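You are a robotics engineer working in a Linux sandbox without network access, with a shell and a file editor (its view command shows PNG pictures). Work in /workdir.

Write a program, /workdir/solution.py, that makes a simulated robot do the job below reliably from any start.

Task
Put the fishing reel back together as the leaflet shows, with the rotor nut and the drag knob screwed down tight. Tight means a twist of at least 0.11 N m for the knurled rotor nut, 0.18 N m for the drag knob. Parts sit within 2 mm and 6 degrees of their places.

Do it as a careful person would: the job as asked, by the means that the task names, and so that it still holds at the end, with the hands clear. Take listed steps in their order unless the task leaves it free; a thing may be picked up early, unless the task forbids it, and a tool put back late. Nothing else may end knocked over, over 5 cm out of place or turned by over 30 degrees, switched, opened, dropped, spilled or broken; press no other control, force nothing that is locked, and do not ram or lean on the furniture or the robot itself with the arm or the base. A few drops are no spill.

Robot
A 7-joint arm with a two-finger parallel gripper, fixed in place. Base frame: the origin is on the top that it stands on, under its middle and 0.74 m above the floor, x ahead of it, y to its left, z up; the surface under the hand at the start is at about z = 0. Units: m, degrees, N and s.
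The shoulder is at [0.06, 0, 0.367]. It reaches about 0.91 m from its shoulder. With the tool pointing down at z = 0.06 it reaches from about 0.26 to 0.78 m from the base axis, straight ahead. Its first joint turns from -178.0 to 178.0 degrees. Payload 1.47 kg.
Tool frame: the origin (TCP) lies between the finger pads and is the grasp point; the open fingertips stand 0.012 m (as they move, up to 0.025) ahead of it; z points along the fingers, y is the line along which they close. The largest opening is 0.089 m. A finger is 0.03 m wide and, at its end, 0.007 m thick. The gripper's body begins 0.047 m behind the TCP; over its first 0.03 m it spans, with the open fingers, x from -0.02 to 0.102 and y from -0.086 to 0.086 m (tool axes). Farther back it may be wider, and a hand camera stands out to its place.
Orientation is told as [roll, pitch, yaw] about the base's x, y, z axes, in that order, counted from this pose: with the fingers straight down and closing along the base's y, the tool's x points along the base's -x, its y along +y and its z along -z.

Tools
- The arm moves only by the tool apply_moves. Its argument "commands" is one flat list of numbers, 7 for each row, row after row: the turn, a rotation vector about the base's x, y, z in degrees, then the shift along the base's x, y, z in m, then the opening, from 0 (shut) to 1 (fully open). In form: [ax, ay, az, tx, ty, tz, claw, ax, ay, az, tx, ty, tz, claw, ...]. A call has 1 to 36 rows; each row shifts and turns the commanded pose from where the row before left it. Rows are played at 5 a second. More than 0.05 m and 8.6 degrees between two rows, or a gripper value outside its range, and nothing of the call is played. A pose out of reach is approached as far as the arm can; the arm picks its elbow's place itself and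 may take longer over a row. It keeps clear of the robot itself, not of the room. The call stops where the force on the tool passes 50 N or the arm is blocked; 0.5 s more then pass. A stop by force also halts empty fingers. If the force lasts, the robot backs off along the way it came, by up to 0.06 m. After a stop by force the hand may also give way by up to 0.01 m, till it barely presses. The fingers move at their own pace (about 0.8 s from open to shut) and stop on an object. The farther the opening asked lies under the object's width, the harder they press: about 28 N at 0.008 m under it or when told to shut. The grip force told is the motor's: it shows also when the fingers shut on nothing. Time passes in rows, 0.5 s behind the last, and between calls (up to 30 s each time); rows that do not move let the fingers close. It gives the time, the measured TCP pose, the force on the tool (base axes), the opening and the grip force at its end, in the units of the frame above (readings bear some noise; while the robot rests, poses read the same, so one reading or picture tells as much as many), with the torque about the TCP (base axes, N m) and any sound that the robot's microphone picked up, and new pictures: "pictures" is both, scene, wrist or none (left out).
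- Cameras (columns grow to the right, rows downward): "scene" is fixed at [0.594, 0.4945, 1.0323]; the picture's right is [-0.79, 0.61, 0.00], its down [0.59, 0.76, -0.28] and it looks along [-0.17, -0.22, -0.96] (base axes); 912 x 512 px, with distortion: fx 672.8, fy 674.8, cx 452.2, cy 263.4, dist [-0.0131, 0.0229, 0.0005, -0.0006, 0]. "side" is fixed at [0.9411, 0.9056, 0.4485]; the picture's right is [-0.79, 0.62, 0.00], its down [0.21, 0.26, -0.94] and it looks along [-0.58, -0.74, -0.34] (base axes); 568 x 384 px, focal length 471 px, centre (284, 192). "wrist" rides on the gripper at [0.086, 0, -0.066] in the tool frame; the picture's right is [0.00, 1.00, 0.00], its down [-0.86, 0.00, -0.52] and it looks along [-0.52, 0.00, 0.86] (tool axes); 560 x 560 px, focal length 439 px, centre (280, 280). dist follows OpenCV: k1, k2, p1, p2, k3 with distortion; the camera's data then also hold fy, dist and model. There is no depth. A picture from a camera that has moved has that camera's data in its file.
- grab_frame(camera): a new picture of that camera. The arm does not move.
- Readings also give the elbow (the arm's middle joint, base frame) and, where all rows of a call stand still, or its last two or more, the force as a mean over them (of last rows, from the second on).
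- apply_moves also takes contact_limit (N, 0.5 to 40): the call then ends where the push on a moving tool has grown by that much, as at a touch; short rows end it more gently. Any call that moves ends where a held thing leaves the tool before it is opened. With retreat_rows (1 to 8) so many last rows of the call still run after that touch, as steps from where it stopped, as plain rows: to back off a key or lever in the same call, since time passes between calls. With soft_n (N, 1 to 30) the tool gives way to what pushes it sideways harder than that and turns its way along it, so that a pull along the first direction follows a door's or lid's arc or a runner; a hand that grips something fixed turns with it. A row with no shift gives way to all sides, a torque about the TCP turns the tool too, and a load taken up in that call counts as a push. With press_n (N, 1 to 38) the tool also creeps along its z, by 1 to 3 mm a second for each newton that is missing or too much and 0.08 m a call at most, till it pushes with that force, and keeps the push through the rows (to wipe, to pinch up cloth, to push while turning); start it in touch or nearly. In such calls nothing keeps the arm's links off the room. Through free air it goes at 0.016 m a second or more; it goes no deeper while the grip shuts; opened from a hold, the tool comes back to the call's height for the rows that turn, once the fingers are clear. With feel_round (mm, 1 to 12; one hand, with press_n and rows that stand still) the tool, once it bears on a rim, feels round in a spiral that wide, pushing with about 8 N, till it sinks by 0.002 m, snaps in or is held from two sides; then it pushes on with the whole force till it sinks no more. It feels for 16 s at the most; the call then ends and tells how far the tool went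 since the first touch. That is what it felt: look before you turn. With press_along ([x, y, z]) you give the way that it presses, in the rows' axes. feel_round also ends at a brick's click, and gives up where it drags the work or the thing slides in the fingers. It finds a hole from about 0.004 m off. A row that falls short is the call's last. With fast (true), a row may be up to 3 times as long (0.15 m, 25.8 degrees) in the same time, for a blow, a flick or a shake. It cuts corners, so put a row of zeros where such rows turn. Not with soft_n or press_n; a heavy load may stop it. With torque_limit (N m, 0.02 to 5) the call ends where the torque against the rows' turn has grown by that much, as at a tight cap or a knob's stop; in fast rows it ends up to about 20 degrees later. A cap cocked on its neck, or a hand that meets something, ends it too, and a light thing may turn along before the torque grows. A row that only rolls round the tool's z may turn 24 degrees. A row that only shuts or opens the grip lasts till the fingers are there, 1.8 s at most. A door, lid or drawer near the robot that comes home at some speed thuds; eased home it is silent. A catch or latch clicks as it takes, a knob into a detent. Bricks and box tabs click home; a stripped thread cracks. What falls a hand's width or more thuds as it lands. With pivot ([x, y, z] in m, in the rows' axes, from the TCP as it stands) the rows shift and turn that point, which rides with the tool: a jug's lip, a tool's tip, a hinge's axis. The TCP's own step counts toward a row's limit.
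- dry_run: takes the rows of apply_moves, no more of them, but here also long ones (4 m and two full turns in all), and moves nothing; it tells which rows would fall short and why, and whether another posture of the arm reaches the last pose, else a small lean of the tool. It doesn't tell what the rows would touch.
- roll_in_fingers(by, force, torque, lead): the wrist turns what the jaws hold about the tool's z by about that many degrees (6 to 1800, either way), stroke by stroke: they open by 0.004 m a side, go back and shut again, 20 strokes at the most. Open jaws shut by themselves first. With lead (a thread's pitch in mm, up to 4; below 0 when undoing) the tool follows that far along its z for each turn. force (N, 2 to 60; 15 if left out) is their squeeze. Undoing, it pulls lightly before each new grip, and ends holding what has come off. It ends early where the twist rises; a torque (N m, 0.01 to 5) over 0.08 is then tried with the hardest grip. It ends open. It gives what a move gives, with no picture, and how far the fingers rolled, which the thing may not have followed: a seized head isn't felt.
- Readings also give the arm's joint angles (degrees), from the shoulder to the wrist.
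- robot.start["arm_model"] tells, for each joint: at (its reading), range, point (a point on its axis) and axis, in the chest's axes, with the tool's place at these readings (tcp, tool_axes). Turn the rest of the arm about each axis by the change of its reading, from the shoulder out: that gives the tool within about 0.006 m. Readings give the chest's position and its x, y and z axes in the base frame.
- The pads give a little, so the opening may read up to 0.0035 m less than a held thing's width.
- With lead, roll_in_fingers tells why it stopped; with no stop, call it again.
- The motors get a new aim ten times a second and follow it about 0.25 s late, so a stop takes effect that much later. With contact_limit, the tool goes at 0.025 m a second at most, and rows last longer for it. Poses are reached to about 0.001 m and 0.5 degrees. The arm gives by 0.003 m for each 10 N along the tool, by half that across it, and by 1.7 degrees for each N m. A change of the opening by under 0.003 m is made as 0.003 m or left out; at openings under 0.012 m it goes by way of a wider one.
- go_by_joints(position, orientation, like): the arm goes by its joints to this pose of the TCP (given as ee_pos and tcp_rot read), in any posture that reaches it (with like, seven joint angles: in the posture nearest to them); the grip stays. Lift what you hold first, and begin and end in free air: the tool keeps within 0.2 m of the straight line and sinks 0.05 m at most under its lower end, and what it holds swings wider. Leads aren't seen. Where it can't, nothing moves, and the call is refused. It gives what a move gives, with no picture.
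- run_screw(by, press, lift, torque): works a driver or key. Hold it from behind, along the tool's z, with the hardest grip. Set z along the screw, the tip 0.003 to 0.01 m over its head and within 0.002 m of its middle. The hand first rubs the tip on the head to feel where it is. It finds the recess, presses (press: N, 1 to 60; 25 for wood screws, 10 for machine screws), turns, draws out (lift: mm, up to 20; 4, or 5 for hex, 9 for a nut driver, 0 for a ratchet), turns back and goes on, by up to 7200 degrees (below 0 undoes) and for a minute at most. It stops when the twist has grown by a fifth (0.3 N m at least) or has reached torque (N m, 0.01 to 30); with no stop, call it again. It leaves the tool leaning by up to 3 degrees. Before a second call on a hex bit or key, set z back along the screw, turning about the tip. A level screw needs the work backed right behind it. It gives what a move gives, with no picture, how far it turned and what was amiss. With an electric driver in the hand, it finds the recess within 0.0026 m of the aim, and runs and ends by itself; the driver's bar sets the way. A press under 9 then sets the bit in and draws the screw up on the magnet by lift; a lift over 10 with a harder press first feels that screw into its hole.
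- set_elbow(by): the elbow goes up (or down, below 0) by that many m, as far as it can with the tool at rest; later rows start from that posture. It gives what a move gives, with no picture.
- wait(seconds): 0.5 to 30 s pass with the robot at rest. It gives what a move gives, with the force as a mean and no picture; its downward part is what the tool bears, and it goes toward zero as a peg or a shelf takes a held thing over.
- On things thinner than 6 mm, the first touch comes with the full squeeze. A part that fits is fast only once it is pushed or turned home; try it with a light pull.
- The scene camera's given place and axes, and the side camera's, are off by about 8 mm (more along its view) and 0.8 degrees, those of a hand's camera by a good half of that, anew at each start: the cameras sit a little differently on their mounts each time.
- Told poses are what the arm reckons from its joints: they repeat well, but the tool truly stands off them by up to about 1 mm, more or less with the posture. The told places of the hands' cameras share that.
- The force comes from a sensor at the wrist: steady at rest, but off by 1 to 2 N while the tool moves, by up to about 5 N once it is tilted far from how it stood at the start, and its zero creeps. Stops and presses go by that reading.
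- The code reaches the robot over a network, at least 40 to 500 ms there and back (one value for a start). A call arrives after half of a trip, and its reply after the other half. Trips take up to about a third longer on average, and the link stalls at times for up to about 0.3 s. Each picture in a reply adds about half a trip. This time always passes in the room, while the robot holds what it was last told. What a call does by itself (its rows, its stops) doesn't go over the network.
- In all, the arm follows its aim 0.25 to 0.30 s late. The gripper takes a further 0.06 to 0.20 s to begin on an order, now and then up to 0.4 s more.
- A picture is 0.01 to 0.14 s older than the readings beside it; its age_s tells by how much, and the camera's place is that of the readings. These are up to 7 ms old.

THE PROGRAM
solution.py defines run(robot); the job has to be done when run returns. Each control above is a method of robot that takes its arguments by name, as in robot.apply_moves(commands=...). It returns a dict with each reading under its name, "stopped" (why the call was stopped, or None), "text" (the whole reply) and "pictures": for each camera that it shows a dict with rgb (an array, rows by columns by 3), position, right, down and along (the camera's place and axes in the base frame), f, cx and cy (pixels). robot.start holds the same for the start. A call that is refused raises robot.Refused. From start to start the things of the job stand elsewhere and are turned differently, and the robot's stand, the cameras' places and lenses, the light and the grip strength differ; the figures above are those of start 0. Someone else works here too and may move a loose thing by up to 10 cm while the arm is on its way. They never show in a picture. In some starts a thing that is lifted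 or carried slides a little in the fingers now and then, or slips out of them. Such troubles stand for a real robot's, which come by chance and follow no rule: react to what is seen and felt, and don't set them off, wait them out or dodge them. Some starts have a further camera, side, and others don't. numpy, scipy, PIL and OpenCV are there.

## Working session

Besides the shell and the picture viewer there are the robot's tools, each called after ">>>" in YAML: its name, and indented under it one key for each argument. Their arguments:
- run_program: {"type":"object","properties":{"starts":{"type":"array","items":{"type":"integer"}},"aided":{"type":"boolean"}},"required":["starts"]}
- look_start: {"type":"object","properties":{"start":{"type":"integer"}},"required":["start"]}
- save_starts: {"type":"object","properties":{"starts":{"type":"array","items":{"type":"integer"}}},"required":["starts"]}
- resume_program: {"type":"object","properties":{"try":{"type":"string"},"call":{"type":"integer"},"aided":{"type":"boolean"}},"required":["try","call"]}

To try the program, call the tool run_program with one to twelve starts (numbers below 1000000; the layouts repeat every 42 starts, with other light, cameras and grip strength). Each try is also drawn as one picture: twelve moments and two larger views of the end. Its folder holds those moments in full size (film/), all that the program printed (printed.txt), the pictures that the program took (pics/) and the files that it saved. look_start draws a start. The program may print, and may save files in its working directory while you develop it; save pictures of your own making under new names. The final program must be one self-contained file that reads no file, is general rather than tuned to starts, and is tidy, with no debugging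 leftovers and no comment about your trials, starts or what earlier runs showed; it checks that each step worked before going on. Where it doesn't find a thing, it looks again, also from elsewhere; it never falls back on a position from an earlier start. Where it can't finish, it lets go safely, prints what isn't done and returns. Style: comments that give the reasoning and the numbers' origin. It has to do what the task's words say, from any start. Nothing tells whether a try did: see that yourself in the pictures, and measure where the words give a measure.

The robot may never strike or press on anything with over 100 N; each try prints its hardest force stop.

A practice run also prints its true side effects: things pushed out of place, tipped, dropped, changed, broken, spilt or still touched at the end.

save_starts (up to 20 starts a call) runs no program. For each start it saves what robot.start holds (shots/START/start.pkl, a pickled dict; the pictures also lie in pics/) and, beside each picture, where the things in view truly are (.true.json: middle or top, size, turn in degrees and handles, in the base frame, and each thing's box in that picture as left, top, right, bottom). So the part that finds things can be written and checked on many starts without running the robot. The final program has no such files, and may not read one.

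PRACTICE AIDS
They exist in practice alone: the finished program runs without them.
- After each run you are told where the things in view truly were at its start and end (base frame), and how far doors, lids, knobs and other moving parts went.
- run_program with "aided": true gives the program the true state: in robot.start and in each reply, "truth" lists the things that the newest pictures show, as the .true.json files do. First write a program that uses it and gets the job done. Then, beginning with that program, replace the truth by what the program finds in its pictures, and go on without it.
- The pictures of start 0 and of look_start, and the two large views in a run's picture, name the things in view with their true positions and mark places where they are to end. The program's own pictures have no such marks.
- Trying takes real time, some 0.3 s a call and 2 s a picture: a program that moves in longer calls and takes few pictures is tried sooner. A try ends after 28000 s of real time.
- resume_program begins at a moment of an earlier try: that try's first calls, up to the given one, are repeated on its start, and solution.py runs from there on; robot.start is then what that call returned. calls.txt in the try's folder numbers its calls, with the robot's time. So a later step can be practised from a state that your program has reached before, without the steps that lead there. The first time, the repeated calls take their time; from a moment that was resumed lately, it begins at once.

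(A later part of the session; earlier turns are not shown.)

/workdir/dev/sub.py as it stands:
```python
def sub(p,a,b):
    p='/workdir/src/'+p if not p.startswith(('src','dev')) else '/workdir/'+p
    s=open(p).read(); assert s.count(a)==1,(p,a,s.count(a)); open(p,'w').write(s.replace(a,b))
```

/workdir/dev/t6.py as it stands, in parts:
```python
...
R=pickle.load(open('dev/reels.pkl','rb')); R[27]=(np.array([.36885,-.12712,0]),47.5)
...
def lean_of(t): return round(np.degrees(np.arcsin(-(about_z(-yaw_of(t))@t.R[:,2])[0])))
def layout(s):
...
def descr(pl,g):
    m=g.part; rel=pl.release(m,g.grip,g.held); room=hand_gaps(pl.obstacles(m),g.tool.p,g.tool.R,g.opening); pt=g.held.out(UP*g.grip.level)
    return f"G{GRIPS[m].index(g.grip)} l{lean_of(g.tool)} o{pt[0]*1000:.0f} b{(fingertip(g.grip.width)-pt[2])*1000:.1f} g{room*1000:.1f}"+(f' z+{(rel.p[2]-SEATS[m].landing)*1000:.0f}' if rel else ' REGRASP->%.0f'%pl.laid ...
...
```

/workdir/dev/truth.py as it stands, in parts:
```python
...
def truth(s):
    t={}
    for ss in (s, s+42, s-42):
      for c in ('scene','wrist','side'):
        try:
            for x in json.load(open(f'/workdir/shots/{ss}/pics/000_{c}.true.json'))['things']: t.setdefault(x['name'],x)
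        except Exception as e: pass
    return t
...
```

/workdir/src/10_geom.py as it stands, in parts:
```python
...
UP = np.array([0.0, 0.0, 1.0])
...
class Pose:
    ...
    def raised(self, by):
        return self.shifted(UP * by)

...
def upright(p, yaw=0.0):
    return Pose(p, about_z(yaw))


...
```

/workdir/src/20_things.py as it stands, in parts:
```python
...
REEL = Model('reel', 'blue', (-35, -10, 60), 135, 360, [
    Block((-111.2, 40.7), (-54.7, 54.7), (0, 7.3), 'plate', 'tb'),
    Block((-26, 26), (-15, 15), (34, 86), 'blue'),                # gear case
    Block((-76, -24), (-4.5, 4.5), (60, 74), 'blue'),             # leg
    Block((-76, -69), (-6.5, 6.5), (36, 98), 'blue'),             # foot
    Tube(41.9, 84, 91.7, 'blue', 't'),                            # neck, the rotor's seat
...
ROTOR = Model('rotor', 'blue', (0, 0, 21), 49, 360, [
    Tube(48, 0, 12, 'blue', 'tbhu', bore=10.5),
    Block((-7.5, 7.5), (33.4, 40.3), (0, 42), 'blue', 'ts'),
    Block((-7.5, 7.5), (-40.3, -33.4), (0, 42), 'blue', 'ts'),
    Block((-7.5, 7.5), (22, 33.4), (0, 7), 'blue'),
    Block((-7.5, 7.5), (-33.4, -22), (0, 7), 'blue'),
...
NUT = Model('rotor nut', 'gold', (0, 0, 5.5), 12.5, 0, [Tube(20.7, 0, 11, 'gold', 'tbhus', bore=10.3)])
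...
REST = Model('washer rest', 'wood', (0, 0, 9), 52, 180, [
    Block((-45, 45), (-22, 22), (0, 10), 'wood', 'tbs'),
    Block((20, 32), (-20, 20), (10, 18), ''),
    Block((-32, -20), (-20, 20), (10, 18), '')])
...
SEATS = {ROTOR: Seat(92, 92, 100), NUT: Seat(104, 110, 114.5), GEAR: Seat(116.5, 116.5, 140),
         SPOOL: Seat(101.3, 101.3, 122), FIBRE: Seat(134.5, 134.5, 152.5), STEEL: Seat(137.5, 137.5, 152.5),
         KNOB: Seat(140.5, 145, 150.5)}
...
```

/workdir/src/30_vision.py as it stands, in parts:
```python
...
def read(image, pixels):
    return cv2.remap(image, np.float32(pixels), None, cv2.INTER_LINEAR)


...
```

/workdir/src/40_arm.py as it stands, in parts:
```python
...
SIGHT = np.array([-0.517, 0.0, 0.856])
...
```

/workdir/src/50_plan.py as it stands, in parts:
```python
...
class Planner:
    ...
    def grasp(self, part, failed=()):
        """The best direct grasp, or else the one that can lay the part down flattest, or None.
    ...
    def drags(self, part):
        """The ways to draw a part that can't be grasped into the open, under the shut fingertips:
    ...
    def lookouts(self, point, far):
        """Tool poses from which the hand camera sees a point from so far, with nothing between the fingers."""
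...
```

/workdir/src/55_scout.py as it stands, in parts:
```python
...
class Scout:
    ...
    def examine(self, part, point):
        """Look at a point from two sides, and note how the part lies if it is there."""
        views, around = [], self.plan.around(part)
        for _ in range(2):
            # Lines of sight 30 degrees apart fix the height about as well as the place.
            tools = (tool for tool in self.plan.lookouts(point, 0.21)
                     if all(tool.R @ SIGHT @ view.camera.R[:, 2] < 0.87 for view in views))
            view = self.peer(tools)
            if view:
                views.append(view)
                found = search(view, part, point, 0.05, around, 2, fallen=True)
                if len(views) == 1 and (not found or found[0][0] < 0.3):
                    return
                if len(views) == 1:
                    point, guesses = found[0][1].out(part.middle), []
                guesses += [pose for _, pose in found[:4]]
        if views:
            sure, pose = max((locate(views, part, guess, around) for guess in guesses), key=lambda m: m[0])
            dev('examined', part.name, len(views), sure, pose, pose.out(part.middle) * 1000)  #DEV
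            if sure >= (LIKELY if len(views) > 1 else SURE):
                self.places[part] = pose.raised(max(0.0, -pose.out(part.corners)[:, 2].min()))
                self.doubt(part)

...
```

View /workdir/dev/m.png

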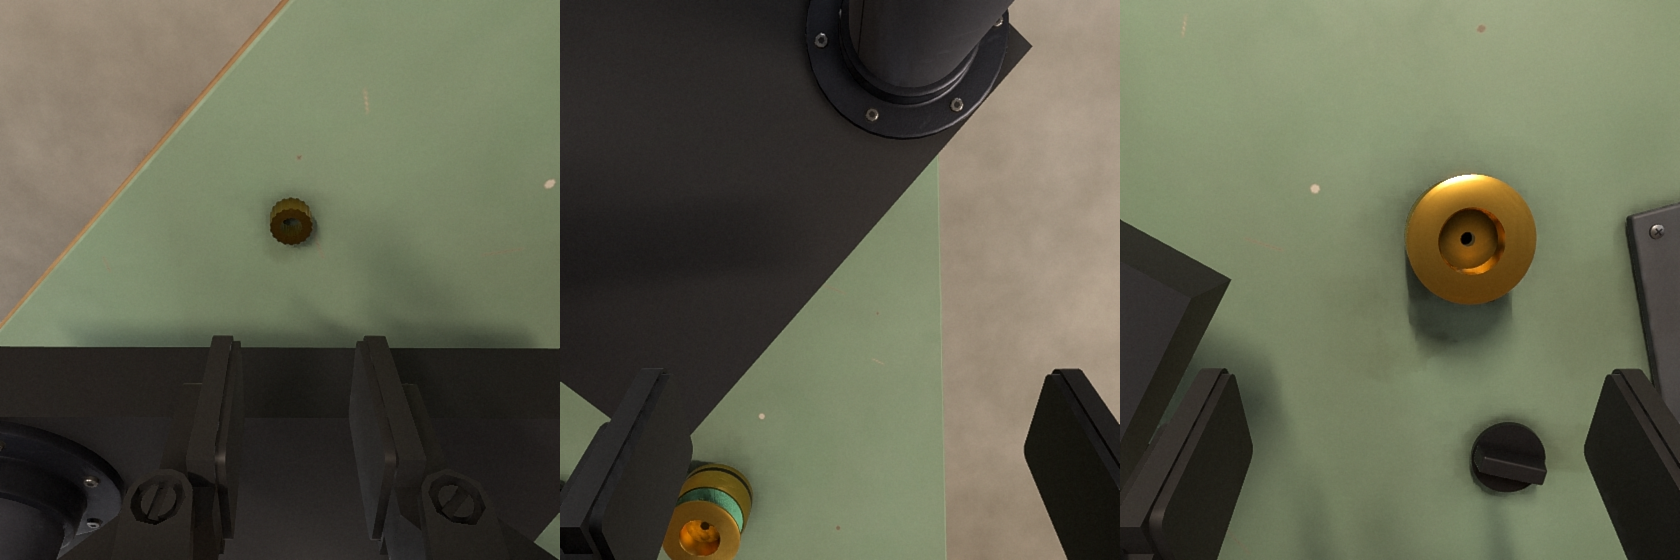

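```bash
cd /workdir && cat dev/t6.py | head -40; cat src/60_job.py
```

```text
exec(open('/workdir/dev/lib.py').read())
R=pickle.load(open('dev/reels.pkl','rb')); R[27]=(np.array([.36885,-.12712,0]),47.5)
class Rb: pass
def lean_of(t): return round(np.degrees(np.arcsin(-(about_z(-yaw_of(t))@t.R[:,2])[0])))
def layout(s):
    rb=Rb(); rb.start=start(s); a=Arm(rb); T=truth(s); reel=upright(*R[s])
    if s!=27:
        v=View(rb.start['pictures']['scene']); d=[]
        for m in (ROTOR,SPOOL,GEAR,NUT,KNOB):
            f=[p for sc,p in search(v,m,T[m].p,0.05,[],most=1) if sc>0.65]
            if f: d.append((T[m].p-f[0].p,1/(norm(T[m].p-reel.p)+0.02)**2))
        reel=reel.shifted(np.average([x for x,w in d],0,[w for x,w in d])*(1,1,0))
    P={STAND:Pose(),REEL:reel,LEAFLET:reel@Pose((-.22,0,0)),**T}; return a,P,Planner(a,P)
def descr(pl,g):
    m=g.part; rel=pl.release(m,g.grip,g.held); room=hand_gaps(pl.obstacles(m),g.tool.p,g.tool.R,g.opening); pt=g.held.out(UP*g.grip.level)
    return f"G{GRIPS[m].index(g.grip)} l{lean_of(g.tool)} o{pt[0]*1000:.0f} b{(fingertip(g.grip.width)-pt[2])*1000:.1f} g{room*1000:.1f}"+(f' z+{(rel.p[2]-SEATS[m].landing)*1000:.0f}' if rel else ' REGRASP->%.0f'%pl.laid_down(m,g.grip,g.held)[0][1].tilt)+(' UP' if g.way is UP else '')+(' feel' if g.feel else '')
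if __name__=='__main__' and 't6' in sys.argv[0]:
  for s in (map(int,sys.argv[1:]) if len(sys.argv)>1 else range(42)):
    a,P,pl=layout(s); o=f'{s}:'; t0=time.time()
    for m in SEATS:
        g=pl.grasp(m); r=norm((P[m].p-a.foot)[:2])
        if g is None: o+=f' {m.name[:7]}!!(r={r:.2f})'
        elif lean_of(g.tool) or abs(g.held.p[0])>.001 or g.grip is not GRIPS[m][0] or not g.direct: o+=f' {m.name[-5:]}(r={r:.2f} {descr(pl,g)})'
        P[m]=P[REEL].raised(SEATS[m].home)
    print(o,f'{time.time()-t0:.1f}s',flush=True)


# ------------------------------------------------------------------ the job

SQUEEZE = 0.012     # asked under a part's width; from 0.008 on the fingers press with their full force
CLEAR = 0.053       # a part carried this high passes over the tallest loose thing, the spool
STROKE = 162        # the last joint is turned this far either way; at its end, 175, the arm would swerve


class Job:
    def __init__(self, robot):
        self.arm = Arm(robot)
        self.scout = Scout(self.arm)
        self.places, self.plan = self.scout.places, self.scout.plan
        self.grasp = None       # the grasp that the hand is in, or on its way into
        self.held = None        # the pose, in the tool's frame, of the part in the hand
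        self.last_seen = []     # where to begin the hunt for a part that has gone missing
        self.rest_drawn = False
        self.todo = list(SEATS)

    def holds(self):
        return self.held is not None and self.arm.width > self.grasp.grip.width - 5 * MM

    def check_hold(self):
        if not self.holds():
            raise Trouble(f'the {self.grasp.part.name} has slipped out')

    def approach(self, part, failed):
        """Bring the hand over a grasp, looking and planning anew until the picture agrees with the plan."""
        arm, scout, looked = self.arm, self.scout, False
        for _ in range(10):
            if part not in self.places:
                arm.opening = FULL
                scout.hunt(part, self.last_seen)
            planned, grasp = self.places[part], self.plan.grasp(part, failed)
            dev('plan', part.name, planned, *([grasp.tool, GRIPS[part].index(grasp.grip), grasp.way, grasp.direct, grasp.feel] if grasp else [None]))  #DEV
            on_rest = part in (FIBRE, STEEL) and part in scout.standing
            if on_rest and not (grasp and grasp.direct) and not self.rest_drawn:
                self.draw_rest()
                continue
            if grasp is None:
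                if part in scout.standing and not looked:
                    # The part, or a neighbour that seems to be in the way, may have been moved since it was seen.
                    looked, view = True, scout.peer(self.plan.lookouts(planned.p, 0.25))
                    scout.notice([view] if view else [])
                elif part is REST or not self.drag(part, failed):
                    break
                continue
            arm.opening = grasp.opening
            if not scout.go([grasp.tool.shifted(HOVER * grasp.way)]):
                failed.append(grasp.tool)
                continue
            if arm.posture(grasp.tool)[5] < 10 and abs(arm.joints[2]) > 8:
                # Near the base the wrist goes through its straight pose, and flips there unless the elbow is right up.
                arm.swing(arm.aim)
            scout.notice([scout.look()])
            self.last_seen = [planned.p]
            if part not in self.places:
                failed.append(grasp.tool)       # if it is still there, it glares from this side
            elif norm(self.places[part].p - planned.p) < 0.02:
                if part in scout.standing:
                    grasp.follow(self.places[part])
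                if self.plan.passable(grasp.tool, grasp.opening, self.plan.obstacles(), HOVER * grasp.way, 0.8 * MM):
                    return grasp
        raise Stuck(f'there is no way to take hold of the {part.name}')

    def drag(self, part, failed):
        """Draw a part that the fingers can't get round into the open, pressing lightly on it.
        Gives whether there was a way to try that."""
        arm = self.arm
        arm.opening = 0.0
        drags = (drag for drag in self.plan.drags(part) if not tried(drag[0], failed))
        for tool, way_in, shift, way_out in itertools.islice(drags, 4):
            failed.append(tool)
            dev('drag', part.name, tool, way_in, shift, way_out)  #DEV
            if not self.scout.go([tool.raised(POISED).shifted(way_in)]):
                continue
            self.last_seen = [self.places.pop(part).p + 0.7 * shift]
            self.scout.doubt(part)
            arm.set_jaws(0.0)
            if arm.touch(tool.raised(POISED)) and norm(arm.aim.p - tool.p) > 2 * POISED:
                arm.move(tool.raised(POISED).shifted(way_in), 0.015)
                return True
            arm.move(arm.aim.raised(-2 * POISED), 0.0016, contact_limit=2)
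            arm.play([arm.aim] * 10, press_n=3, press_along=[0, 0, -1])     # so light a touch may be felt in free air
            end = arm.aim.shifted(shift)
            for _ in range(3):
                if not arm.play([arm.aim] * 3 + arm.line(arm.aim, end.at_height(arm.aim.p[2]), 0.003),
                                press_n=3, press_along=[0, 0, -1]) or norm(arm.reading['force']) > 8:
                    break
            dev('dragged', arm.pose, end, arm.reading['force'], arm.reading['stopped'])  #DEV
            arm.move(arm.aim.shifted(way_out), 0.015)
            return True
        return False

    def take_hold(self, grasp):
        """Go from over a grasp into it, and shut the fingers."""
        arm, part, grip, tool = self.arm, grasp.part, grasp.grip, grasp.tool
        self.grasp = grasp
        arm.must(arm.move(tool.shifted((HOVER - 0.01) * grasp.way)))
        stopped = arm.touch(tool.shifted(-4.5 * MM * grasp.feel * grasp.way))
        dev('down', part.name, stopped, arm.pose, tool, arm.reading['force'])  #DEV
        if stopped and norm(arm.pose.p - tool.p) > 2 * MM and not (grasp.feel and arm.pose.p[2] < tool.p[2]):
            raise Trouble('the fingers met something on the way down')
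        if stopped:
            arm.move(arm.aim.raised(0.2 * MM))
        arm.set_jaws(grip.width - SQUEEZE)
        dev('gripped', arm.width, arm.reading['gripper_force'], arm.reading['force'])  #DEV
        if abs(arm.width - grip.width) > 3 * MM:
            raise Trouble(f'the fingers missed the {part.name}')

    def draw_rest(self):
        """A washer on the far end of a rest that points at the robot can be out of reach. Slide the
        rest nearer, by well under the 5 cm that a thing may end out of place."""
        arm, grasp, self.rest_drawn = self.arm, self.approach(REST, []), True
        shift = 0.035 * about_z(heading(arm.foot - grasp.pose.p))[:, 0]
        self.take_hold(grasp)
        start = arm.aim.p
        arm.move(arm.aim.shifted(shift), 0.003, contact_limit=5)
        for thing in {REST, FIBRE, STEEL} & set(self.scout.standing) & set(self.places):
            self.places[thing] = self.places[thing].shifted(arm.aim.p - start)
        arm.set_jaws(grasp.opening)
        arm.must(arm.move(arm.aim.shifted(HOVER * grasp.way), 0.015))
        self.grasp = None
        self.scout.notice([self.scout.look()])

    def pick(self, grasp):
        """Take hold of a part and lift it clear."""
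        arm, part, grip = self.arm, grasp.part, grasp.grip
        self.take_hold(grasp)
        # The pads have pushed it to their middle and turned it square.
        between = arm.pose.into(grasp.pose.out(UP * grip.level)) * (1, 0, 1)
        self.held = Pose(between - grasp.held.R[:, 2] * grip.level, grasp.held.R)
        del self.places[part]
        body = grasp.pose.out(np.vstack([part.corners, np.zeros(3)]))
        for far in np.arange(0.015, HOVER + MM, 0.005):
            if (body + far * grasp.way)[:, 2].min() > CLEAR and gap(self.plan.around(), body + far * grasp.way) > 0.012:
                break
        arm.must(arm.move(arm.aim.shifted(far * grasp.way), 0.01))
        self.check_hold()

    def set_down(self):
        """Lay the part in the hand on a bare spot of the bench, as flat as the hand can."""
        arm, part, grip = self.arm, self.grasp.part, self.grasp.grip
        tools = self.plan.lay_down(part, grip, self.held, self.scout.spots)
        if not self.scout.go((tool.raised(CLEAR) for tool in tools), (part, self.held)):
            raise Trouble(f'there is no room to put the {part.name} down')
        arm.touch(arm.aim.raised(-CLEAR - MM))
        dev('set down', part.name, arm.pose @ self.held, arm.pose, arm.reading['stopped'])  #DEV
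        self.last_seen, self.held, self.grasp = [(arm.pose @ self.held).p], None, None
        self.scout.doubt(part)
        arm.set_jaws(grip.width + 2 * LET_GO)
        arm.set_jaws(grip.width + 0.025)
        arm.must(arm.move(arm.aim.raised(HOVER), 0.015))

    def see_in_hand(self):
        view, tool = self.scout.look(), self.arm.pose
        self.check_hold()
        seen = tool.inverse() @ in_hand(view, self.grasp.part, tool @ self.held, self.plan.around(), tool)
        dev('in hand', self.grasp.part.name, 0, '->', np.round((seen.p - self.held.p) * 1000, 1), np.round(np.degrees(rotvec_of(seen.R @ self.held.R.T)), 1))  #DEV
        self.held = seen

    def where_to_let_go(self):
        """A part may lie in the hand a little otherwise than planned; the fingers may then come down to a touch."""
        hold = self.grasp.part, self.grasp.grip, self.held
        return self.plan.release(*hold) or self.plan.release(*hold, room=0.0)

    def slide_on(self, goal):
        """Lower the part over the shaft. Gives whether it is far enough on to go the rest by itself."""
        arm, engaged = self.arm, SEATS[self.grasp.part].engaged + 0.5 * MM
        arm.move(goal.at_height(TIP + 0.004) @ self.held.inverse(), 0.005, contact_limit=5)
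        for push in (5, 10, None):
            if push:        # the shaft's chamfer draws a hole in from 1.3 mm off, but that takes some force
                arm.move(goal.raised(-0.7 * MM) @ self.held.inverse(), 0.003, contact_limit=push)
            else:           # it stands on the shaft's end or on a shoulder: feel for the hole, then ease off
                arm.play([arm.aim] * 2, press_n=8, feel_round=3, press_along=[0, 0, -1])
                dev('felt', arm.pose @ self.held, arm.reading['force'], arm.width)  #DEV
                arm.play([arm.aim] * 6, soft_n=2)
            dev('slid', self.grasp.part.name, push, arm.reading['stopped'], arm.pose @ self.held, goal, arm.reading['force'], arm.width)  #DEV
            self.check_hold()
            if (arm.pose @ self.held).p[2] < engaged:
                return True
        return False

    def put_on(self):
        """Carry the part to the shaft, slide it down as far as the fingers can go with it, and let go.
        Gives its heading there."""
        arm, part, grip = self.arm, self.grasp.part, self.grasp.grip
        goal, high = self.where_to_let_go(), TIP + 0.006 + 2 * grip.bites[0]      # clear, however far it has slid
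        if goal is None or not self.scout.go([goal.at_height(high) @ self.held.inverse()], (part, self.held)):
            raise Trouble(f'the {part.name} cannot be brought to the shaft as it is held')
        for _ in range(4):
            self.see_in_hand()
            goal = self.where_to_let_go()
            if goal is None:
                break
            goal = goal.shifted(dev_offset())  #DEV
            if self.slide_on(goal):
                self.held = None
                self.let_go(grip.width + 2 * LET_GO)
                return goal.yaw
            arm.must(arm.move(goal.at_height(high) @ self.held.inverse(), 0.01))
        raise Trouble(f'the {part.name} does not go on the shaft')

    def let_go(self, opening):
        """Open, and rise until the fingertips are over the shaft's end."""
        arm = self.arm
        arm.set_jaws(opening)
        centres = arm.aim.out(hand_balls(opening)[0])
        arm.move(arm.aim.raised(max(0.0, TIP + 0.022 - centres[:, 2].min())), 0.012)
        self.grasp = None

    def is_seated(self, part, yaw):
        """Look whether a part has come to lie on its landing. If it is on the shaft at all, its place is noted."""
        landing, reel = SEATS[part].landing, self.places[REEL]
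        self.scout.doubt(part)
        pose, self.last_seen = self.scout.on_shaft(part, landing, yaw), []
        if pose is None:
            return False
        if abs(pose.p[2] - landing) > 2 * MM or (part is ROTOR and abs(wrap(pose.yaw - reel.yaw)) > 4):
            self.places[part] = upright(reel.p + UP * max(landing, pose.p[2]), pose.yaw)
            return False
        self.places[part] = upright(reel.p + UP * landing, pose.yaw)
        return True

    def screw_down(self, part):
        """Turn a threaded part clockwise, stroke by stroke, until it takes more than the twist asked for."""
        arm, thread, shaft = self.arm, THREADS[part], self.places[REEL].p
        grip, period, lead = thread.grip, part.period or 1, thread.pitch / 360
        over = fingertip(grip.width) + grip.level - grip.bites[0]
        across, z = self.places[part].yaw, self.places[part].p[2]      # a yaw at which the pads fit it; its height
        yaw, zeros, nudges = arm.easy_yaw(shaft), [], 0

        def turn_by(degrees, step, lead=0.0, **options):
            nonlocal yaw, z
            turns = np.linspace(0, degrees, int(abs(degrees) / step) + 2)[1:]
            stopped = arm.play([tool_at(shaft + UP * (z + over - lead * by), yaw - by) for by in turns], **options)
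            done = degrees / 2 + wrap(yaw - yaw_of(arm.aim) - degrees / 2)
            yaw, z = yaw - done, z - lead * done
            dev('  turned', degrees, done, bool(stopped), z, arm.width, arm.reading['force'], arm.reading['torque'], np.round(arm.joints))  #DEV
            return stopped

        def left():
            return STROKE - arm.joints[6]

        def twist():
            return arm.reading['torque'][2] - np.mean(zeros)

        def withstands(least):
            # A thread under load creeps on for some seconds, so only a twist that lasts at rest counts.
            for _ in range(6):
                if twist() < least:
                    return False
                arm.play([arm.aim] * 7)
            return True

        arm.opening = thread.opening
        if not self.scout.go([tool_at(shaft + UP * (TIP + 0.047), yaw)]):
            raise Trouble(f'there is no way to the {part.name}')
        arm.move(tool_at(shaft + UP * (z + over), yaw), 0.005, contact_limit=4)
        for _ in range(24):
            back = STROKE + arm.joints[6]
            turn_by((yaw + back - across) % period - back, 24, fast=True)
            zeros.append(arm.reading['torque'][2])
            arm.set_jaws(grip.width - SQUEEZE)
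            dev('stroke', len(zeros), z, arm.width, arm.reading['force'], arm.reading['torque'], np.round(arm.joints))  #DEV
            if abs(arm.width - grip.width) > 3 * MM:
                across += 60
            else:
                # Quickly down to half a turn over its seat, then slowly until it bears, then in small steps.
                free = min(left(), (z - SEATS[part].home) / lead - 180)
                bears = free > 20 and turn_by(free, 20, lead, torque_limit=0.12, fast=True)
                bears = bears or (left() > 5 and turn_by(left(), 7, lead, torque_limit=0.12))
                for _ in range(int(left() / thread.nudge) if bears or twist() > 0.08 else 0):
                    turn_by(thread.nudge, 4.5, lead)
                    nudges += 1
                    if withstands(thread.firm if nudges < 50 else 1.2 * thread.tight):     # by then the pads slip
                        dev('held', part.name, twist(), z)  #DEV
                        self.places[part] = upright(shaft + UP * z, yaw)
                        return self.let_go(thread.opening)
                across = yaw
            arm.set_jaws(thread.opening)
        raise Trouble(f'the {part.name} does not come tight')

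    def recover(self, part):
        """Get the hand free and empty after a trouble. Gives whether the part has fallen on to its seat."""
        arm, grasp, shaft = self.arm, self.grasp, self.places[REEL].p
        under_hand = arm.aim @ (self.held or Pose())
        at_shaft = self.held is not None and norm((under_hand.p - shaft)[:2]) < 0.03
        if self.holds() and at_shaft:
            arm.move(arm.aim.raised(max(0.0, TIP + 0.018 - under_hand.p[2])), 0.01)
        if self.holds():
            self.set_down()
            return False
        if self.held is not None:
            self.last_seen, self.held = [under_hand.p * (1, 1, 0)], None
        elif grasp is not None:
            arm.set_jaws(max(grasp.opening, arm.width + 0.006))
        way = grasp.way if grasp is not None and norm(arm.aim.p - grasp.tool.p) < HOVER else UP
        arm.move(arm.aim.shifted(way * max(0.03, ((0.21 if at_shaft else 0.12) - arm.aim.p[2]) / way[2])), 0.015)
        arm.opening, self.grasp = FULL, None
        if grasp is not None and grasp.part is part:
            self.places.pop(part, None)
            self.scout.doubt(part)
        return at_shaft and self.is_seated(part, under_hand.yaw)

    def fit_part(self, part):
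        """Get a part on to its landing on the shaft, whatever happens to it on the way."""
        failed, self.last_seen = [], []
        for _ in range(12):
            try:
                grasp = self.approach(part, failed)
                self.pick(grasp)
                if not grasp.direct:
                    self.set_down()
                elif self.is_seated(part, self.put_on()):
                    return
            except Stuck:
                if self.held is None and part not in self.places and self.is_seated(part, self.places[REEL].yaw):
                    return
                raise
            except Trouble as trouble:
                print(f'Trying again: {trouble}.')
                dev('!!! TROUBLE', str(trouble), self.arm.pose, self.arm.width)  #DEV
                dev_text(self.arm)  #DEV
                if self.grasp is not None and self.held is None:
                    failed.append(self.grasp.tool)
                if self.recover(part):
                    return
        raise Stuck(f'the {part.name} does not come to lie on its seat')

    def give_up(self):
        """Put down what the hand holds, where it is, and stand clear."""
        arm = self.arm
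        if self.holds():
            arm.move(arm.aim.at_height(0.0), 0.005, contact_limit=3)
        arm.set_jaws(arm.width + 0.012)
        arm.move(arm.aim.at_height(max(arm.aim.p[2], 0.26)), 0.015)

    def do(self):
        arm = self.arm
        self.scout.survey()
        for part in SEATS:
            dev('=====', part.name)  #DEV
            self.fit_part(part)
            if part in THREADS:
                self.screw_down(part)
                pose = self.scout.on_shaft(part, SEATS[part].home, self.places[part].yaw)
                if pose is None or abs(pose.p[2] - SEATS[part].home) > 2 * MM:
                    raise Trouble(f'the {part.name} has stuck before it is down')
            self.todo.remove(part)
        arm.move(arm.aim.raised(0.08))


def run(robot):
    job = Job(robot)
    dev_begin(job)  #DEV
    try:
        job.do()
    except (Trouble, robot.Refused) as trouble:
        dev('!!! GIVE UP', str(trouble))  #DEV
        job.give_up()
        print(f'Stopped: {trouble}. Not done: {", ".join(part.name for part in job.todo)}.')
    finally:  #DEV
        dev_end()  #DEV
```

```bash
cd /workdir && cat > dev/t16.py <<'E'
exec(open('/workdir/dev/t6.py').read().split("if __name__")[0])
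# how many parts lie near the stand; what can be planned under it
near=[]
for s in range(42):
    for m,p in truth(s).items():
        if m in SEATS:
            dx=max(-.165-p.p[0],p.p[0]-.14,0); dy=max(-.14-p.p[1],p.p[1]-.22,0); d=np.hypot(dx,dy)
            if d<0.1: near.append((s,m.name,p.p[:2].round(3),round(d,3)))
for n in near: print(n)
a,P,pl=layout(236%42); print(a.foot)
P[ROTOR]=P[REEL].raised(SEATS[ROTOR].home)
for xy in ((-.039,.192),(0.03,.2),(0.08,.18),(0.13,.15),(0.12,0.0),(0.15,0.1),(0.17,0),(0.2,0)):
    P[NUT]=upright((*xy,0),0); t=time.time(); g=pl.grasp(NUT)
    L=[lean_of(t) for t in pl.lookouts(P[NUT].p+UP*.005,0.21)]
    d=None if g else next(pl.drags(NUT),None)
    print(xy, descr(pl,g) if g else None, 'drag',d and (lean_of(d[0]),d[2]), L, round(time.time()-t,1),flush=True)
E
python3 dev/t16.py
```

```text
(0, 'spool', array([0.138, 0.258]), np.float64(0.038))
(2, 'drag knob', array([ 0.237, -0.062]), np.float64(0.097))
(3, 'rotor nut', array([0.224, 0.066]), np.float64(0.084))
(8, 'spool', array([0.239, 0.078]), np.float64(0.099))
(10, 'steel washer', array([0.121, 0.299]), np.float64(0.079))
(11, 'steel washer', array([0.217, 0.036]), np.float64(0.077))
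(16, 'spool', array([0.234, 0.095]), np.float64(0.094))
(21, 'steel washer', array([0.229, 0.229]), np.float64(0.089))
(22, 'rotor nut', array([0.189, 0.126]), np.float64(0.049))
(25, 'steel washer', array([ 0.228, -0.17 ]), np.float64(0.093))
(26, 'spool', array([0.216, 0.275]), np.float64(0.094))
(26, 'rotor nut', array([0.014, 0.24 ]), np.float64(0.02))
(33, 'click gear', array([0.182, 0.253]), np.float64(0.053))
(34, 'spool', array([0.125, 0.284]), np.float64(0.064))
(34, 'rotor nut', array([0.165, 0.206]), np.float64(0.025))
(35, 'click gear', array([ 0.146, -0.166]), np.float64(0.027))
(38, 'spool', array([0.214, 0.144]), np.float64(0.074))
(39, 'steel washer', array([ 0.175, -0.224]), np.float64(0.091))
[0.0599 0.0001 0.    ]
(-0.039, 0.192) None drag None [] 2.6
(0.03, 0.2) None drag None [] 3.5
(0.08, 0.18) None drag None [] 2.4
(0.13, 0.15) G0 l-40 o11 b2.0 g2.3 z+0 drag None [-20] 1.3
(0.12, 0.0) None drag None [] 2.2
(0.15, 0.1) G0 l-16 o0 b0.0 g2.4 z+0 drag None [] 0.8
(0.17, 0) G0 l-24 o8 b2.0 g1.9 z+0 drag None [] 2.6
(0.2, 0) G0 l-16 o5 b2.0 g2.0 z+0 drag None [] 6.7
```

```bash
cd /workdir && cat > dev/t17.py <<'E'
exec(open('/workdir/dev/t6.py').read().split("if __name__")[0])
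a,P,pl=layout(17)
for m in list(P):
    if m in SEATS or m is REST: del P[m]
def two(point,far):
    T=list(pl.lookouts(point,far))
    if not T: return 0
    return 1+any(t.R@SIGHT@(T[0].R@SIGHT)<0.87 for t in T)
for far in map(float,sys.argv[1:]):
  print('far',far)
  for y in np.arange(.32,-.25,-.04):
    print('%5.2f'%y,' '.join('#' if -.165<x<.14 and -.14<y<.22 else str(two(np.array([x,y,.005]),far)) for x in np.arange(0.03,0.33,0.02)),flush=True)
E
python3 dev/t17.py 0.21 > /tmp/a.txt & python3 dev/t17.py 0.27 0.32 > /tmp/b.txt; wait; cat /tmp/a.txt /tmp/b.txt; sed -n 1,140p src/40_arm.py
```

```text
far 0.21
 0.32 2 2 2 2 2 2 2 2 2 2 2 2 2 2 2 2
 0.28 2 2 2 2 2 2 2 2 2 2 2 2 2 2 2 2
 0.24 1 1 1 1 2 2 2 2 2 2 2 2 2 2 2 2
 0.20 # # # # # # 2 2 2 2 2 2 2 2 2 2
 0.16 # # # # # # 1 2 2 2 2 2 2 2 2 2
 0.12 # # # # # # 0 2 2 2 2 2 2 2 2 2
 0.08 # # # # # # 0 1 2 2 2 2 2 2 2 2
 0.04 # # # # # # 0 1 1 2 2 2 2 2 2 2
 0.00 # # # # # # 0 0 1 1 2 2 2 2 2 2
-0.04 # # # # # # 0 1 1 2 2 2 2 2 2 2
-0.08 # # # # # # 0 1 2 2 2 2 2 2 2 2
-0.12 # # # # # # 0 1 1 2 2 2 2 2 2 2
-0.16 0 0 0 0 0 0 0 0 0 0 0 0 1 1 1 1
-0.20 0 0 0 0 0 0 0 0 0 0 0 0 0 0 0 0
-0.24 0 0 0 0 0 0 0 0 0 0 0 0 0 0 0 0
far 0.27
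 0.32 2 2 2 2 2 2 2 2 2 2 2 2 2 2 2 2
 0.28 2 2 2 2 2 2 2 2 2 2 2 2 2 2 2 2
 0.24 2 2 2 2 2 2 2 2 2 2 2 2 2 2 2 2
 0.20 # # # # # # 2 2 2 2 2 2 2 2 2 2
 0.16 # # # # # # 2 2 2 2 2 2 2 2 2 2
 0.12 # # # # # # 2 2 2 2 2 2 2 2 2 2
 0.08 # # # # # # 2 2 2 2 2 2 2 2 2 2
 0.04 # # # # # # 2 2 2 2 2 2 2 2 2 2
 0.00 # # # # # # 1 2 2 2 2 2 2 2 2 2
-0.04 # # # # # # 2 2 2 2 2 2 2 2 2 2
-0.08 # # # # # # 1 1 1 1 2 2 2 2 2 2
-0.12 # # # # # # 1 1 1 2 2 2 2 2 2 2
-0.16 1 1 0 0 0 0 0 1 1 1 2 2 2 2 2 2
-0.20 1 1 1 1 1 0 0 0 0 0 0 0 1 1 1 1
-0.24 0 0 0 0 0 0 0 0 0 0 1 1 1 1 1 1
far 0.32
 0.32 2 2 2 2 2 2 2 2 2 2 2 2 2 2 2 2
 0.28 2 2 2 2 2 2 2 2 2 2 2 2 2 2 2 2
 0.24 2 2 2 2 2 2 2 2 2 2 2 2 2 2 2 2
 0.20 # # # # # # 2 2 2 2 2 2 2 2 2 2
 0.16 # # # # # # 2 2 2 2 2 2 2 2 2 2
 0.12 # # # # # # 2 2 2 2 2 2 2 2 2 2
 0.08 # # # # # # 2 2 2 2 2 2 2 2 2 2
 0.04 # # # # # # 2 2 2 2 2 2 2 2 2 2
 0.00 # # # # # # 2 2 2 2 2 2 2 2 2 2
-0.04 # # # # # # 2 2 2 2 2 2 2 2 2 2
-0.08 # # # # # # 1 1 2 2 2 2 2 2 2 2
-0.12 # # # # # # 2 2 2 2 2 2 2 2 2 2
-0.16 2 2 1 1 1 1 1 1 2 2 2 2 2 2 2 2
-0.20 2 2 1 1 1 1 1 1 1 1 1 2 2 2 2 1
-0.24 1 1 1 1 1 1 1 1 2 2 1 1 1 1 1 1


# ------------------------------------------------------------------ the arm and its hand

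FULL = 0.0889                               # widest opening
DOWN = np.diag([-1.0, 1.0, -1.0])           # the tool's axes when it reads [0, 0, 0]
LENS = np.array([0.086, 0.0, -0.066])       # the hand camera's place and line of sight in the tool's frame
SIGHT = np.array([-0.517, 0.0, 0.856])


class Trouble(Exception):
    """A step didn't work out; the job looks again and may try once more."""


class Stuck(Trouble):
    """A trouble that another try would not mend."""


def tool_at(p, yaw, lean=0.0):
    """The tool, pointing down. The camera looks toward the heading yaw, the fingers close
    across it, and lean tips them about their closing line toward the camera's side."""
    return Pose(p, about_z(yaw) @ about_y(lean) @ DOWN)


def yaw_of(tool):
    return heading(tool.R[:, 1]) - 90.0


def fingertip(opening):
    """How far the fingertips stand ahead of the TCP: they swing on 55 mm links, 12 mm ahead when open."""
    across = 0.035465 - (FULL - opening) / 2
    return np.sqrt(0.055 ** 2 - across ** 2) - 0.03004


@functools.lru_cache
def hand_balls(opening):
    """The hand as balls in the tool's frame: (centres, radii). The fingertips' corners are exact."""
    half, tip = opening / 2 / MM, fingertip(opening) / MM
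    finger = [(x, half + y, tip, 0) for x in (-15.5, -8, 0, 8, 15.5) for y in (0, 7)]
    finger += [(x, half + 3.5, tip - z, 3.5) for x in (-12, -6, 0, 6, 12) for z in (4, 11, 18, 26, 35)]
    finger += [(x, half + 10, tip - z, 4) for x in (-5, 5) for z in (15, 23, 31, 39)]
    finger += [(0, half + y, tip - z, 10) for y, z in ((8, 46), (20, 58), (32, 74), (32, 88))]
    finger += [(0, 24, -75, 28), (0, 15, -105, 36), (0, 15, -135, 38), (0, 50, -165, 18)]       # the body
    finger += [(x, y, -87, 5) for x in (-53, -43) for y in (4.5, 13.5)] + [(-46, 7, -104, 16)]   # the box on its back
    balls = np.array(finger + [(x, -y, z, r) for x, y, z, r in finger]
                     + [(0, 0, -170, 45), (0, 0, -205, 48), (90, 0, -75, 21), (72, 0, -92, 15), (54, 0, -108, 15)])
    return balls[:, :3] * MM, balls[:, 3] * MM


def finger_screen(opening):
    """The fingers as the hand camera sees them, a little too big."""
    half, tip = opening / 2 / MM, fingertip(opening) / MM
    pad, back, knuckle = (16.5, -0.5, 9, 42, -1), (11, 7, 16, 45, 8), (10, 0, 45, 80, 38)
    return Model('fingers', 'black', (0, 0, -20), 110, 0, [
        Block((-x, x), (side * (half + y0), side * (half + y1)), (tip - z0, tip - z1), 'black')
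        for side in (-1, 1) for x, y0, y1, z0, z1 in (pad, back, knuckle)])


class Arm:
    """Moves and readings. Rows are steps from the last commanded pose, so that pose (aim) is
    kept here; stepping from the measured one would add the joints' scatter each time."""

    def __init__(self, robot):
        self.robot, self.reading = robot, robot.start
        self.aim, self.opening = self.pose, FULL
        chain, chest = robot.start['arm_model'], np.array(robot.start['chest position'])
        self.zero, self.limits = np.array(chain['at']), np.array(chain['range'])
        self.points, self.axes = np.array(chain['point']) + chest, np.array(chain['axis'])
        self.axes /= np.linalg.norm(self.axes, axis=1)[:, None]
        self.tool = Pose(chain['tcp'] + chest, Rotation.from_matrix(np.array(chain['tool_axes']).T).as_matrix())
        self.foot = self.points[0] * (1, 1, 0)

    @property
    def pose(self):
        R = Rotation.from_euler('xyz', self.reading['tcp_rot'], degrees=True).as_matrix()
        return Pose(self.reading['ee_pos'], R @ DOWN)

    @property
    def width(self):
        return self.reading['gripper_width']

    @property
    def joints(self):
        return np.array(self.reading['joint angles'])

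    def easy_yaw(self, p):
        """The yaw at which the last joint stands in the middle of its range."""
        return heading(p - self.foot) + 180.0

    def twist(self, tool):
        return wrap(yaw_of(tool) - self.easy_yaw(tool.p))

    def in_reach(self, origin, axes):
        """A quick test before posture: the sixth joint, 0.247 m behind the TCP and 0.076 m
        to its side, has to come within 0.645 m of the shoulder."""
        to_wrist = origin - 0.247 * axes[:, 2] - self.points[1] * UP - self.foot
        along = to_wrist @ axes[:, 2]
        return np.hypot(along, np.sqrt(to_wrist @ to_wrist - along ** 2) - 0.076) < 0.645

    def chain(self, joints):
        """The tool's pose, and a point on and the direction of each joint's axis."""
        link, points, axes = Pose(), [], []
        for point, axis, by in zip(self.points, self.axes, np.radians(joints - self.zero)):
            points.append(link.out(point))
            axes.append(link.R @ axis)
            R = turn(axis * by)
            link = link @ Pose(point - R @ point, R)
        return link @ self.tool, np.array(points), np.array(axes)

    def solve(self, tool, joints, free, spare):
        """Move the free joints by the least that brings the tool to a pose, as the robot itself does. None unless
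        they keep spare degrees off their ends and off the full stretch, where the fourth stands at 23."""
        for _ in range(25):
            now, points, axes = self.chain(joints)
            miss = np.r_[tool.p - now.p, 0.3 * rotvec_of(tool.R @ now.R.T)]
            if norm(miss) < 0.3 * MM:
                inside = (joints > self.limits[:, 0] + spare).all() and (joints < self.limits[:, 1] - spare).all()
                return joints if inside and joints[3] > 29 + 2 * spare else None
            slope = np.vstack([np.cross(axes, now.p - points).T, 0.3 * axes.T]) * free
            step = np.degrees(slope.T @ np.linalg.solve(slope @ slope.T + 1e-4 * np.eye(6), miss))
            joints = joints + step * min(1.0, 25 / np.abs(step).max())
        return None

    def posture(self, tool, spare=4):
        """Joint angles for a pose with the elbow up and the wrist well off a flip (the fifth at 90), or None."""
        guess = np.array([heading(tool.p - self.foot), 20, 0, 110, 0, 50, -self.twist(tool)])
        joints = self.solve(tool, guess, np.arange(7) != 2, spare)
        return joints if joints is not None and abs(joints[4]) < 80 - 3 * spare else None

    def link_balls(self, joints):
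        """The forearm and the wrist as balls."""
        points = self.chain(joints)[1]
        return np.vstack([np.linspace(points[3], points[4], 7), points[6]]), np.array([0.075] * 6 + [0.06] * 2)

    def line(self, start, goal, step, turn_step=8.0, arc=False):
        """Poses on the way to goal, straight or else on an arc round the base. The tool's tilt, and its turn about
        itself, change evenly as seen from the arm's own plane: so the last joint goes the way round that it can."""
        def attitude(tool):
            R = about_z(-self.easy_yaw(tool.p)) @ tool.R @ DOWN
            tilt = np.cross(UP, R[:, 2])
```

```bash
cd /workdir && python3 - <<'E'
exec(open('dev/sub.py').read())
sub('55_scout.py','''            # Lines of sight 30 degrees apart fix the height about as well as the place.
            tools = (tool for tool in self.plan.lookouts(point, 0.21)
''','''            # Lines of sight 30 degrees apart fix the height about as well as the place.
            # Next to the robot's stand, the hand has room only farther up.
            tools = (tool for far in (0.21, 0.27) for tool in self.plan.lookouts(point, far)
''')
E
awk '$1>355 && $1<475' runs/053_start231/log.txt | grep -v notice | cut -c1-200; echo; awk '$1>440 && $1<560' runs/053_start235/log.txt | grep -v -e notice | cut -c1-200; grep -h ' held [rd]' runs/053*/log.txt | awk '{print $3,$4,$5}' | tr '\n' ';'
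```

```text
 356.7 by joints <254.0 274.5 149.8 y-192.7 lean 0.0> <254.0 274.4 149.6 y-192.5 lean 0.3> [55 -4 0 156 0 28 67] [62 -4 -7 156 -2 28 68] None
 357.5 LOOK 24 <254.1 274.4 149.8 y-192.5 lean 0.3> [62 -4 -7 156 -2 28 69]
 365.2 down fibre washer None <253.4 275.2 39.6 y-192.5 lean 0.2> <253.8 274.8 39.8 y-192.7 lean 0.0> [-0.4 -0.5 0.2]
 366.6 gripped 0.0241 28.3 [-0.4 -0.5 0.4]
 375.3 LOOK 25 <210.5 513.8 191.5 y-109.3 lean 0.1> [59 23 16 112 -8 46 9]
 375.3 in hand fibre washer 0 -> [-0.3 0.1 0] [-0 -0 -0]
 378.6 slid fibre washer 5 None <210.8 514.2 150.5 y145.7 tilt 0.1> <210.9 514.2 151.0 y145.9> [-0.2 -0.1 0.1] 0.0241
 381.8 LOOK 26 <210.6 513.6 200.8 y-109.3 lean 0.1> [61 22 14 111 -7 48 8]
 381.8 on shaft fibre washer [0.68 0.45 0.45 0.38 0.26] 0.4397 0.6784 <210.8 514.2 134.9 y145.9>
 381.8 ===== steel washer
 381.8 plan steel washer <229.0 229.3 18.0 y62.3> <229.0 229.3 39.8 y-192.7 lean 0.0> 0 [-0 -0 1] True False
 387.6 LOOK 27 <228.9 229.0 149.8 y-192.6 lean 0.2> [49 -14 5 166 3 27 64]
 394.7 down steel washer None <228.8 228.6 40.3 y-192.6 lean 0.2> <228.9 228.9 39.8 y-192.7 lean 0.0> [-0.4 -0.5 -0.2]
 395.9 gripped 0.0232 26.6 [-0.1 -0.5 -0.1]
 405.7 LOOK 28 <210.7 513.9 191.9 y-109.2 lean 0.1> [50 24 26 111 -14 48 13]
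 405.7 in hand steel washer 0 -> [0 0.2 -4] [0 0.1 0]
 405.7 !!! TROUBLE the steel washer does not go on the shaft <210.7 513.9 191.9 y-109.2 lean 0.1> 0.0229
 415.4 set down steel washer <133.6 352.4 17.7 y-110.5 tilt 56.2> <148.4 349.0 27.7 y-12.1 lean 56.1> None
 420.5 hunt steel washer [133.6 352.4 17.7] 0.32
 425.2 by joints <148.4 349.0 320.0 y-9.8 lean 0.0> <148.5 348.9 320.0 y-10.1 lean 0.2> [-30 14 108 138 -12 64 -82] [-42 37 127 137 -31 70 -67] None
 427.9 by joints <148.4 349.0 320.0 y-12.6 lean 0.0> <148.2 349.2 320.3 y-12.5 lean 0.2> [6 3 72 138 -8 63 -85] [28 -29 42 138 21 66 -110] None
 429.1 by joints <148.4 349.0 320.0 y-14.3 lean 0.0> <148.1 349.0 320.1 y-14.1 lean 0.2> [41 -9 36 139 -4 62 -89] [51 -23 22 139 9 62 -98] None
 430.4 by joints <148.4 349.0 320.0 y-12.0 lean 0.0> <148.1 348.7 319.6 y-11.9 lean 0.2> [76 -21 0 139 0 62 -92] [75 -21 1 139 0 62 -93] None
 430.4 straightened <148.1 348.7 319.6 y-11.9 lean 0.2> [75 -21 1 139 0 62 -93]
 435.1 LOOK 29 <134.3 355.3 240.8 y-101.8 lean 19.9> [63 -26 19 163 19 22 -13]
 441.4 LOOK 30 <125.6 336.3 120.9 y-101.2 lean 20.0> [112 4 -38 169 -18 -13 14]
 446.5 by joints <128.6 353.4 320.0 y-101.0 lean 0.0> <128.4 353.0 320.1 y-101.0 lean 0.1> [79 -21 0 139 0 62 -0] [79 -21 -0 139 -0 62 0] None
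 446.5 straightened <128.4 353.0 320.1 y-101.0 lean 0.1> [79 -21 -0 139 -0 62 0]
 452.1 LOOK 31 <107.2 345.7 120.0 y19.0 lean 0.1> [89 4 -7 154 1 22 -118]
 452.1 examined steel washer 2 0.9117 <128.6 353.0 0.2 y0.0> [128.6 353 1.661]
 452.1 plan steel washer <128.6 353.0 0.2 y0.0> <128.6 353.0 27.2 y-105.0 lean 0.0> 0 [-0 -0 1] True True
 461.6 by joints <128.6 352.9 137.2 y-105.0 lean 0.0> <128.9 353.4 136.7 y-104.9 lean 0.1> [79 2 0 152 0 26 4] [88 2 -9 152 1 26 3] None
 462.4 LOOK 32 <128.9 353.4 136.7 y-104.9 lean 0.1> [88 2 -9 152 1 26 3]
 469.5 down steel washer stopped in row 25: the force on the tool changed by as much as was asked; the commanded pose now lies on the row's line, as far along as the <128.7 352.9 24.3 y-104.9 lean 0.1
 471.8 gripped 0.0241 28.1 [-0.1 0.1 2]

 441.0 LOOK 33 <534.0 69.2 124.9 y70.8 lean 0.2> [15 22 -7 126 4 32 114]
 441.0 examined drag knob 2 0.8547 <542.1 90.1 -0.2 y58.9> [542.1 90.09 10.8]
 441.0 plan drag knob <542.1 90.1 0.0 y58.9> <542.1 90.1 25.8 y-166.1 lean 0.0> 0 [-0 -0 1] True False
 453.7 LOOK 34 <542.2 90.4 135.5 y-166.2 lean 0.1> [-3 22 13 124 -9 35 3]
 460.1 down drag knob None <542.6 89.9 25.6 y-166.1 lean 0.2> <542.1 90.1 25.8 y-166.1 lean 0.0> [-0.1 0.7 0.7]
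 461.6 gripped 0.0297 0.1 [-0.1 0.5 0.6]
 461.6 !!! TROUBLE the fingers missed the drag knob <542.3 89.8 25.6 y-166.2 lean 0.2> 0.0297
 465.2 hunt drag knob [542.1 90.09 8.945e-16] 0.32
 468.8 LOOK 35 <545.6 90.7 222.7 y-169.4 lean 20.0> [-7 4 17 140 -4 17 3]
 479.6 LOOK 36 <499.0 65.0 125.3 y-49.7 lean 20.0> [-29 27 32 123 2 47 -130]
 489.1 LOOK 37 <498.5 62.6 124.4 y-229.4 lean 0.2> [7 16 1 135 -0 29 58]
 489.1 examined drag knob 2 0.7919 <483.3 77.4 -0.7 y57.6> [483.3 77.39 10.29]
 489.1 plan drag knob <483.3 77.4 0.0 y57.6> <483.3 77.4 25.8 y-182.4 lean 0.0> 0 [-0 -0 1] True False
 500.0 LOOK 38 <483.3 77.6 135.4 y-182.4 lean 0.1> [1 13 9 137 -4 30 16]
 505.9 down drag knob stopped in row 21: the force on the tool changed by as much as was asked; the commanded pose now lies on the row's line, as far along as the <483.0 78.0 32.3 y-182.4 lean 0.1> <4
 505.9 !!! TROUBLE the fingers met something on the way down <483.0 78.0 32.3 y-182.4 lean 0.1> 0.0508
 509.0 hunt drag knob [483.3 77.39 1.193e-15] 0.32
 512.0 LOOK 39 <486.5 78.6 223.3 y-169.7 lean 19.9> [-1 -7 12 152 4 15 -3]
 522.4 LOOK 40 <496.4 64.6 127.2 y-49.7 lean 19.8> [-12 23 14 123 13 48 -138]
 531.9 LOOK 41 <497.4 62.9 125.0 y-229.4 lean 0.2> [21 17 -12 135 7 30 52]
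 531.9 examined drag knob 2 0.7761 <483.2 77.7 -1.6 y-121.7 tilt 0.2> [483.2 77.63 9.395]
 531.9 plan drag knob <483.2 77.7 0.1 y-121.7 tilt 0.2> <483.2 77.6 25.8 y-211.7 lean 0.1> 0 [-0.0007133 -0.001153 1] True False
 541.0 LOOK 42 <483.1 77.1 136.4 y-211.7 lean 0.1> [20 13 -9 137 4 30 39]
 547.5 down drag knob None <482.9 77.6 25.9 y-211.7 lean 0.1> <483.2 77.6 25.8 y-211.7 lean 0.1> [-0.5 0.7 1]
 549.0 gripped 0.042 27.8 [-0.6 0.9 1.1]
 556.9 LOOK 43 <528.0 -70.4 201.5 y-181.8 lean 0.2> [4 11 -13 126 4 43 -10]
 556.9 in hand drag knob 0 -> [0.8 -0.2 0.2] [-0 0 0.5]
rotor nut 0.2043;drag knob 0.9031;rotor nut 0.2014;drag knob 0.8464;rotor nut 0.2671;drag knob 0.8438;rotor nut 0.2386;drag knob 0.8715;rotor nut 0.22;drag knob 0.8977;rotor nut 0.1929;drag knob 0.8754;rotor nut 0.2486;drag knob 0.7792;rotor nut 0.17;drag knob 0.8146;rotor nut 0.2443;drag knob 0.8408;rotor nut 0.1686;drag knob 0.65;rotor nut 0.2;drag knob 0.8477;
```

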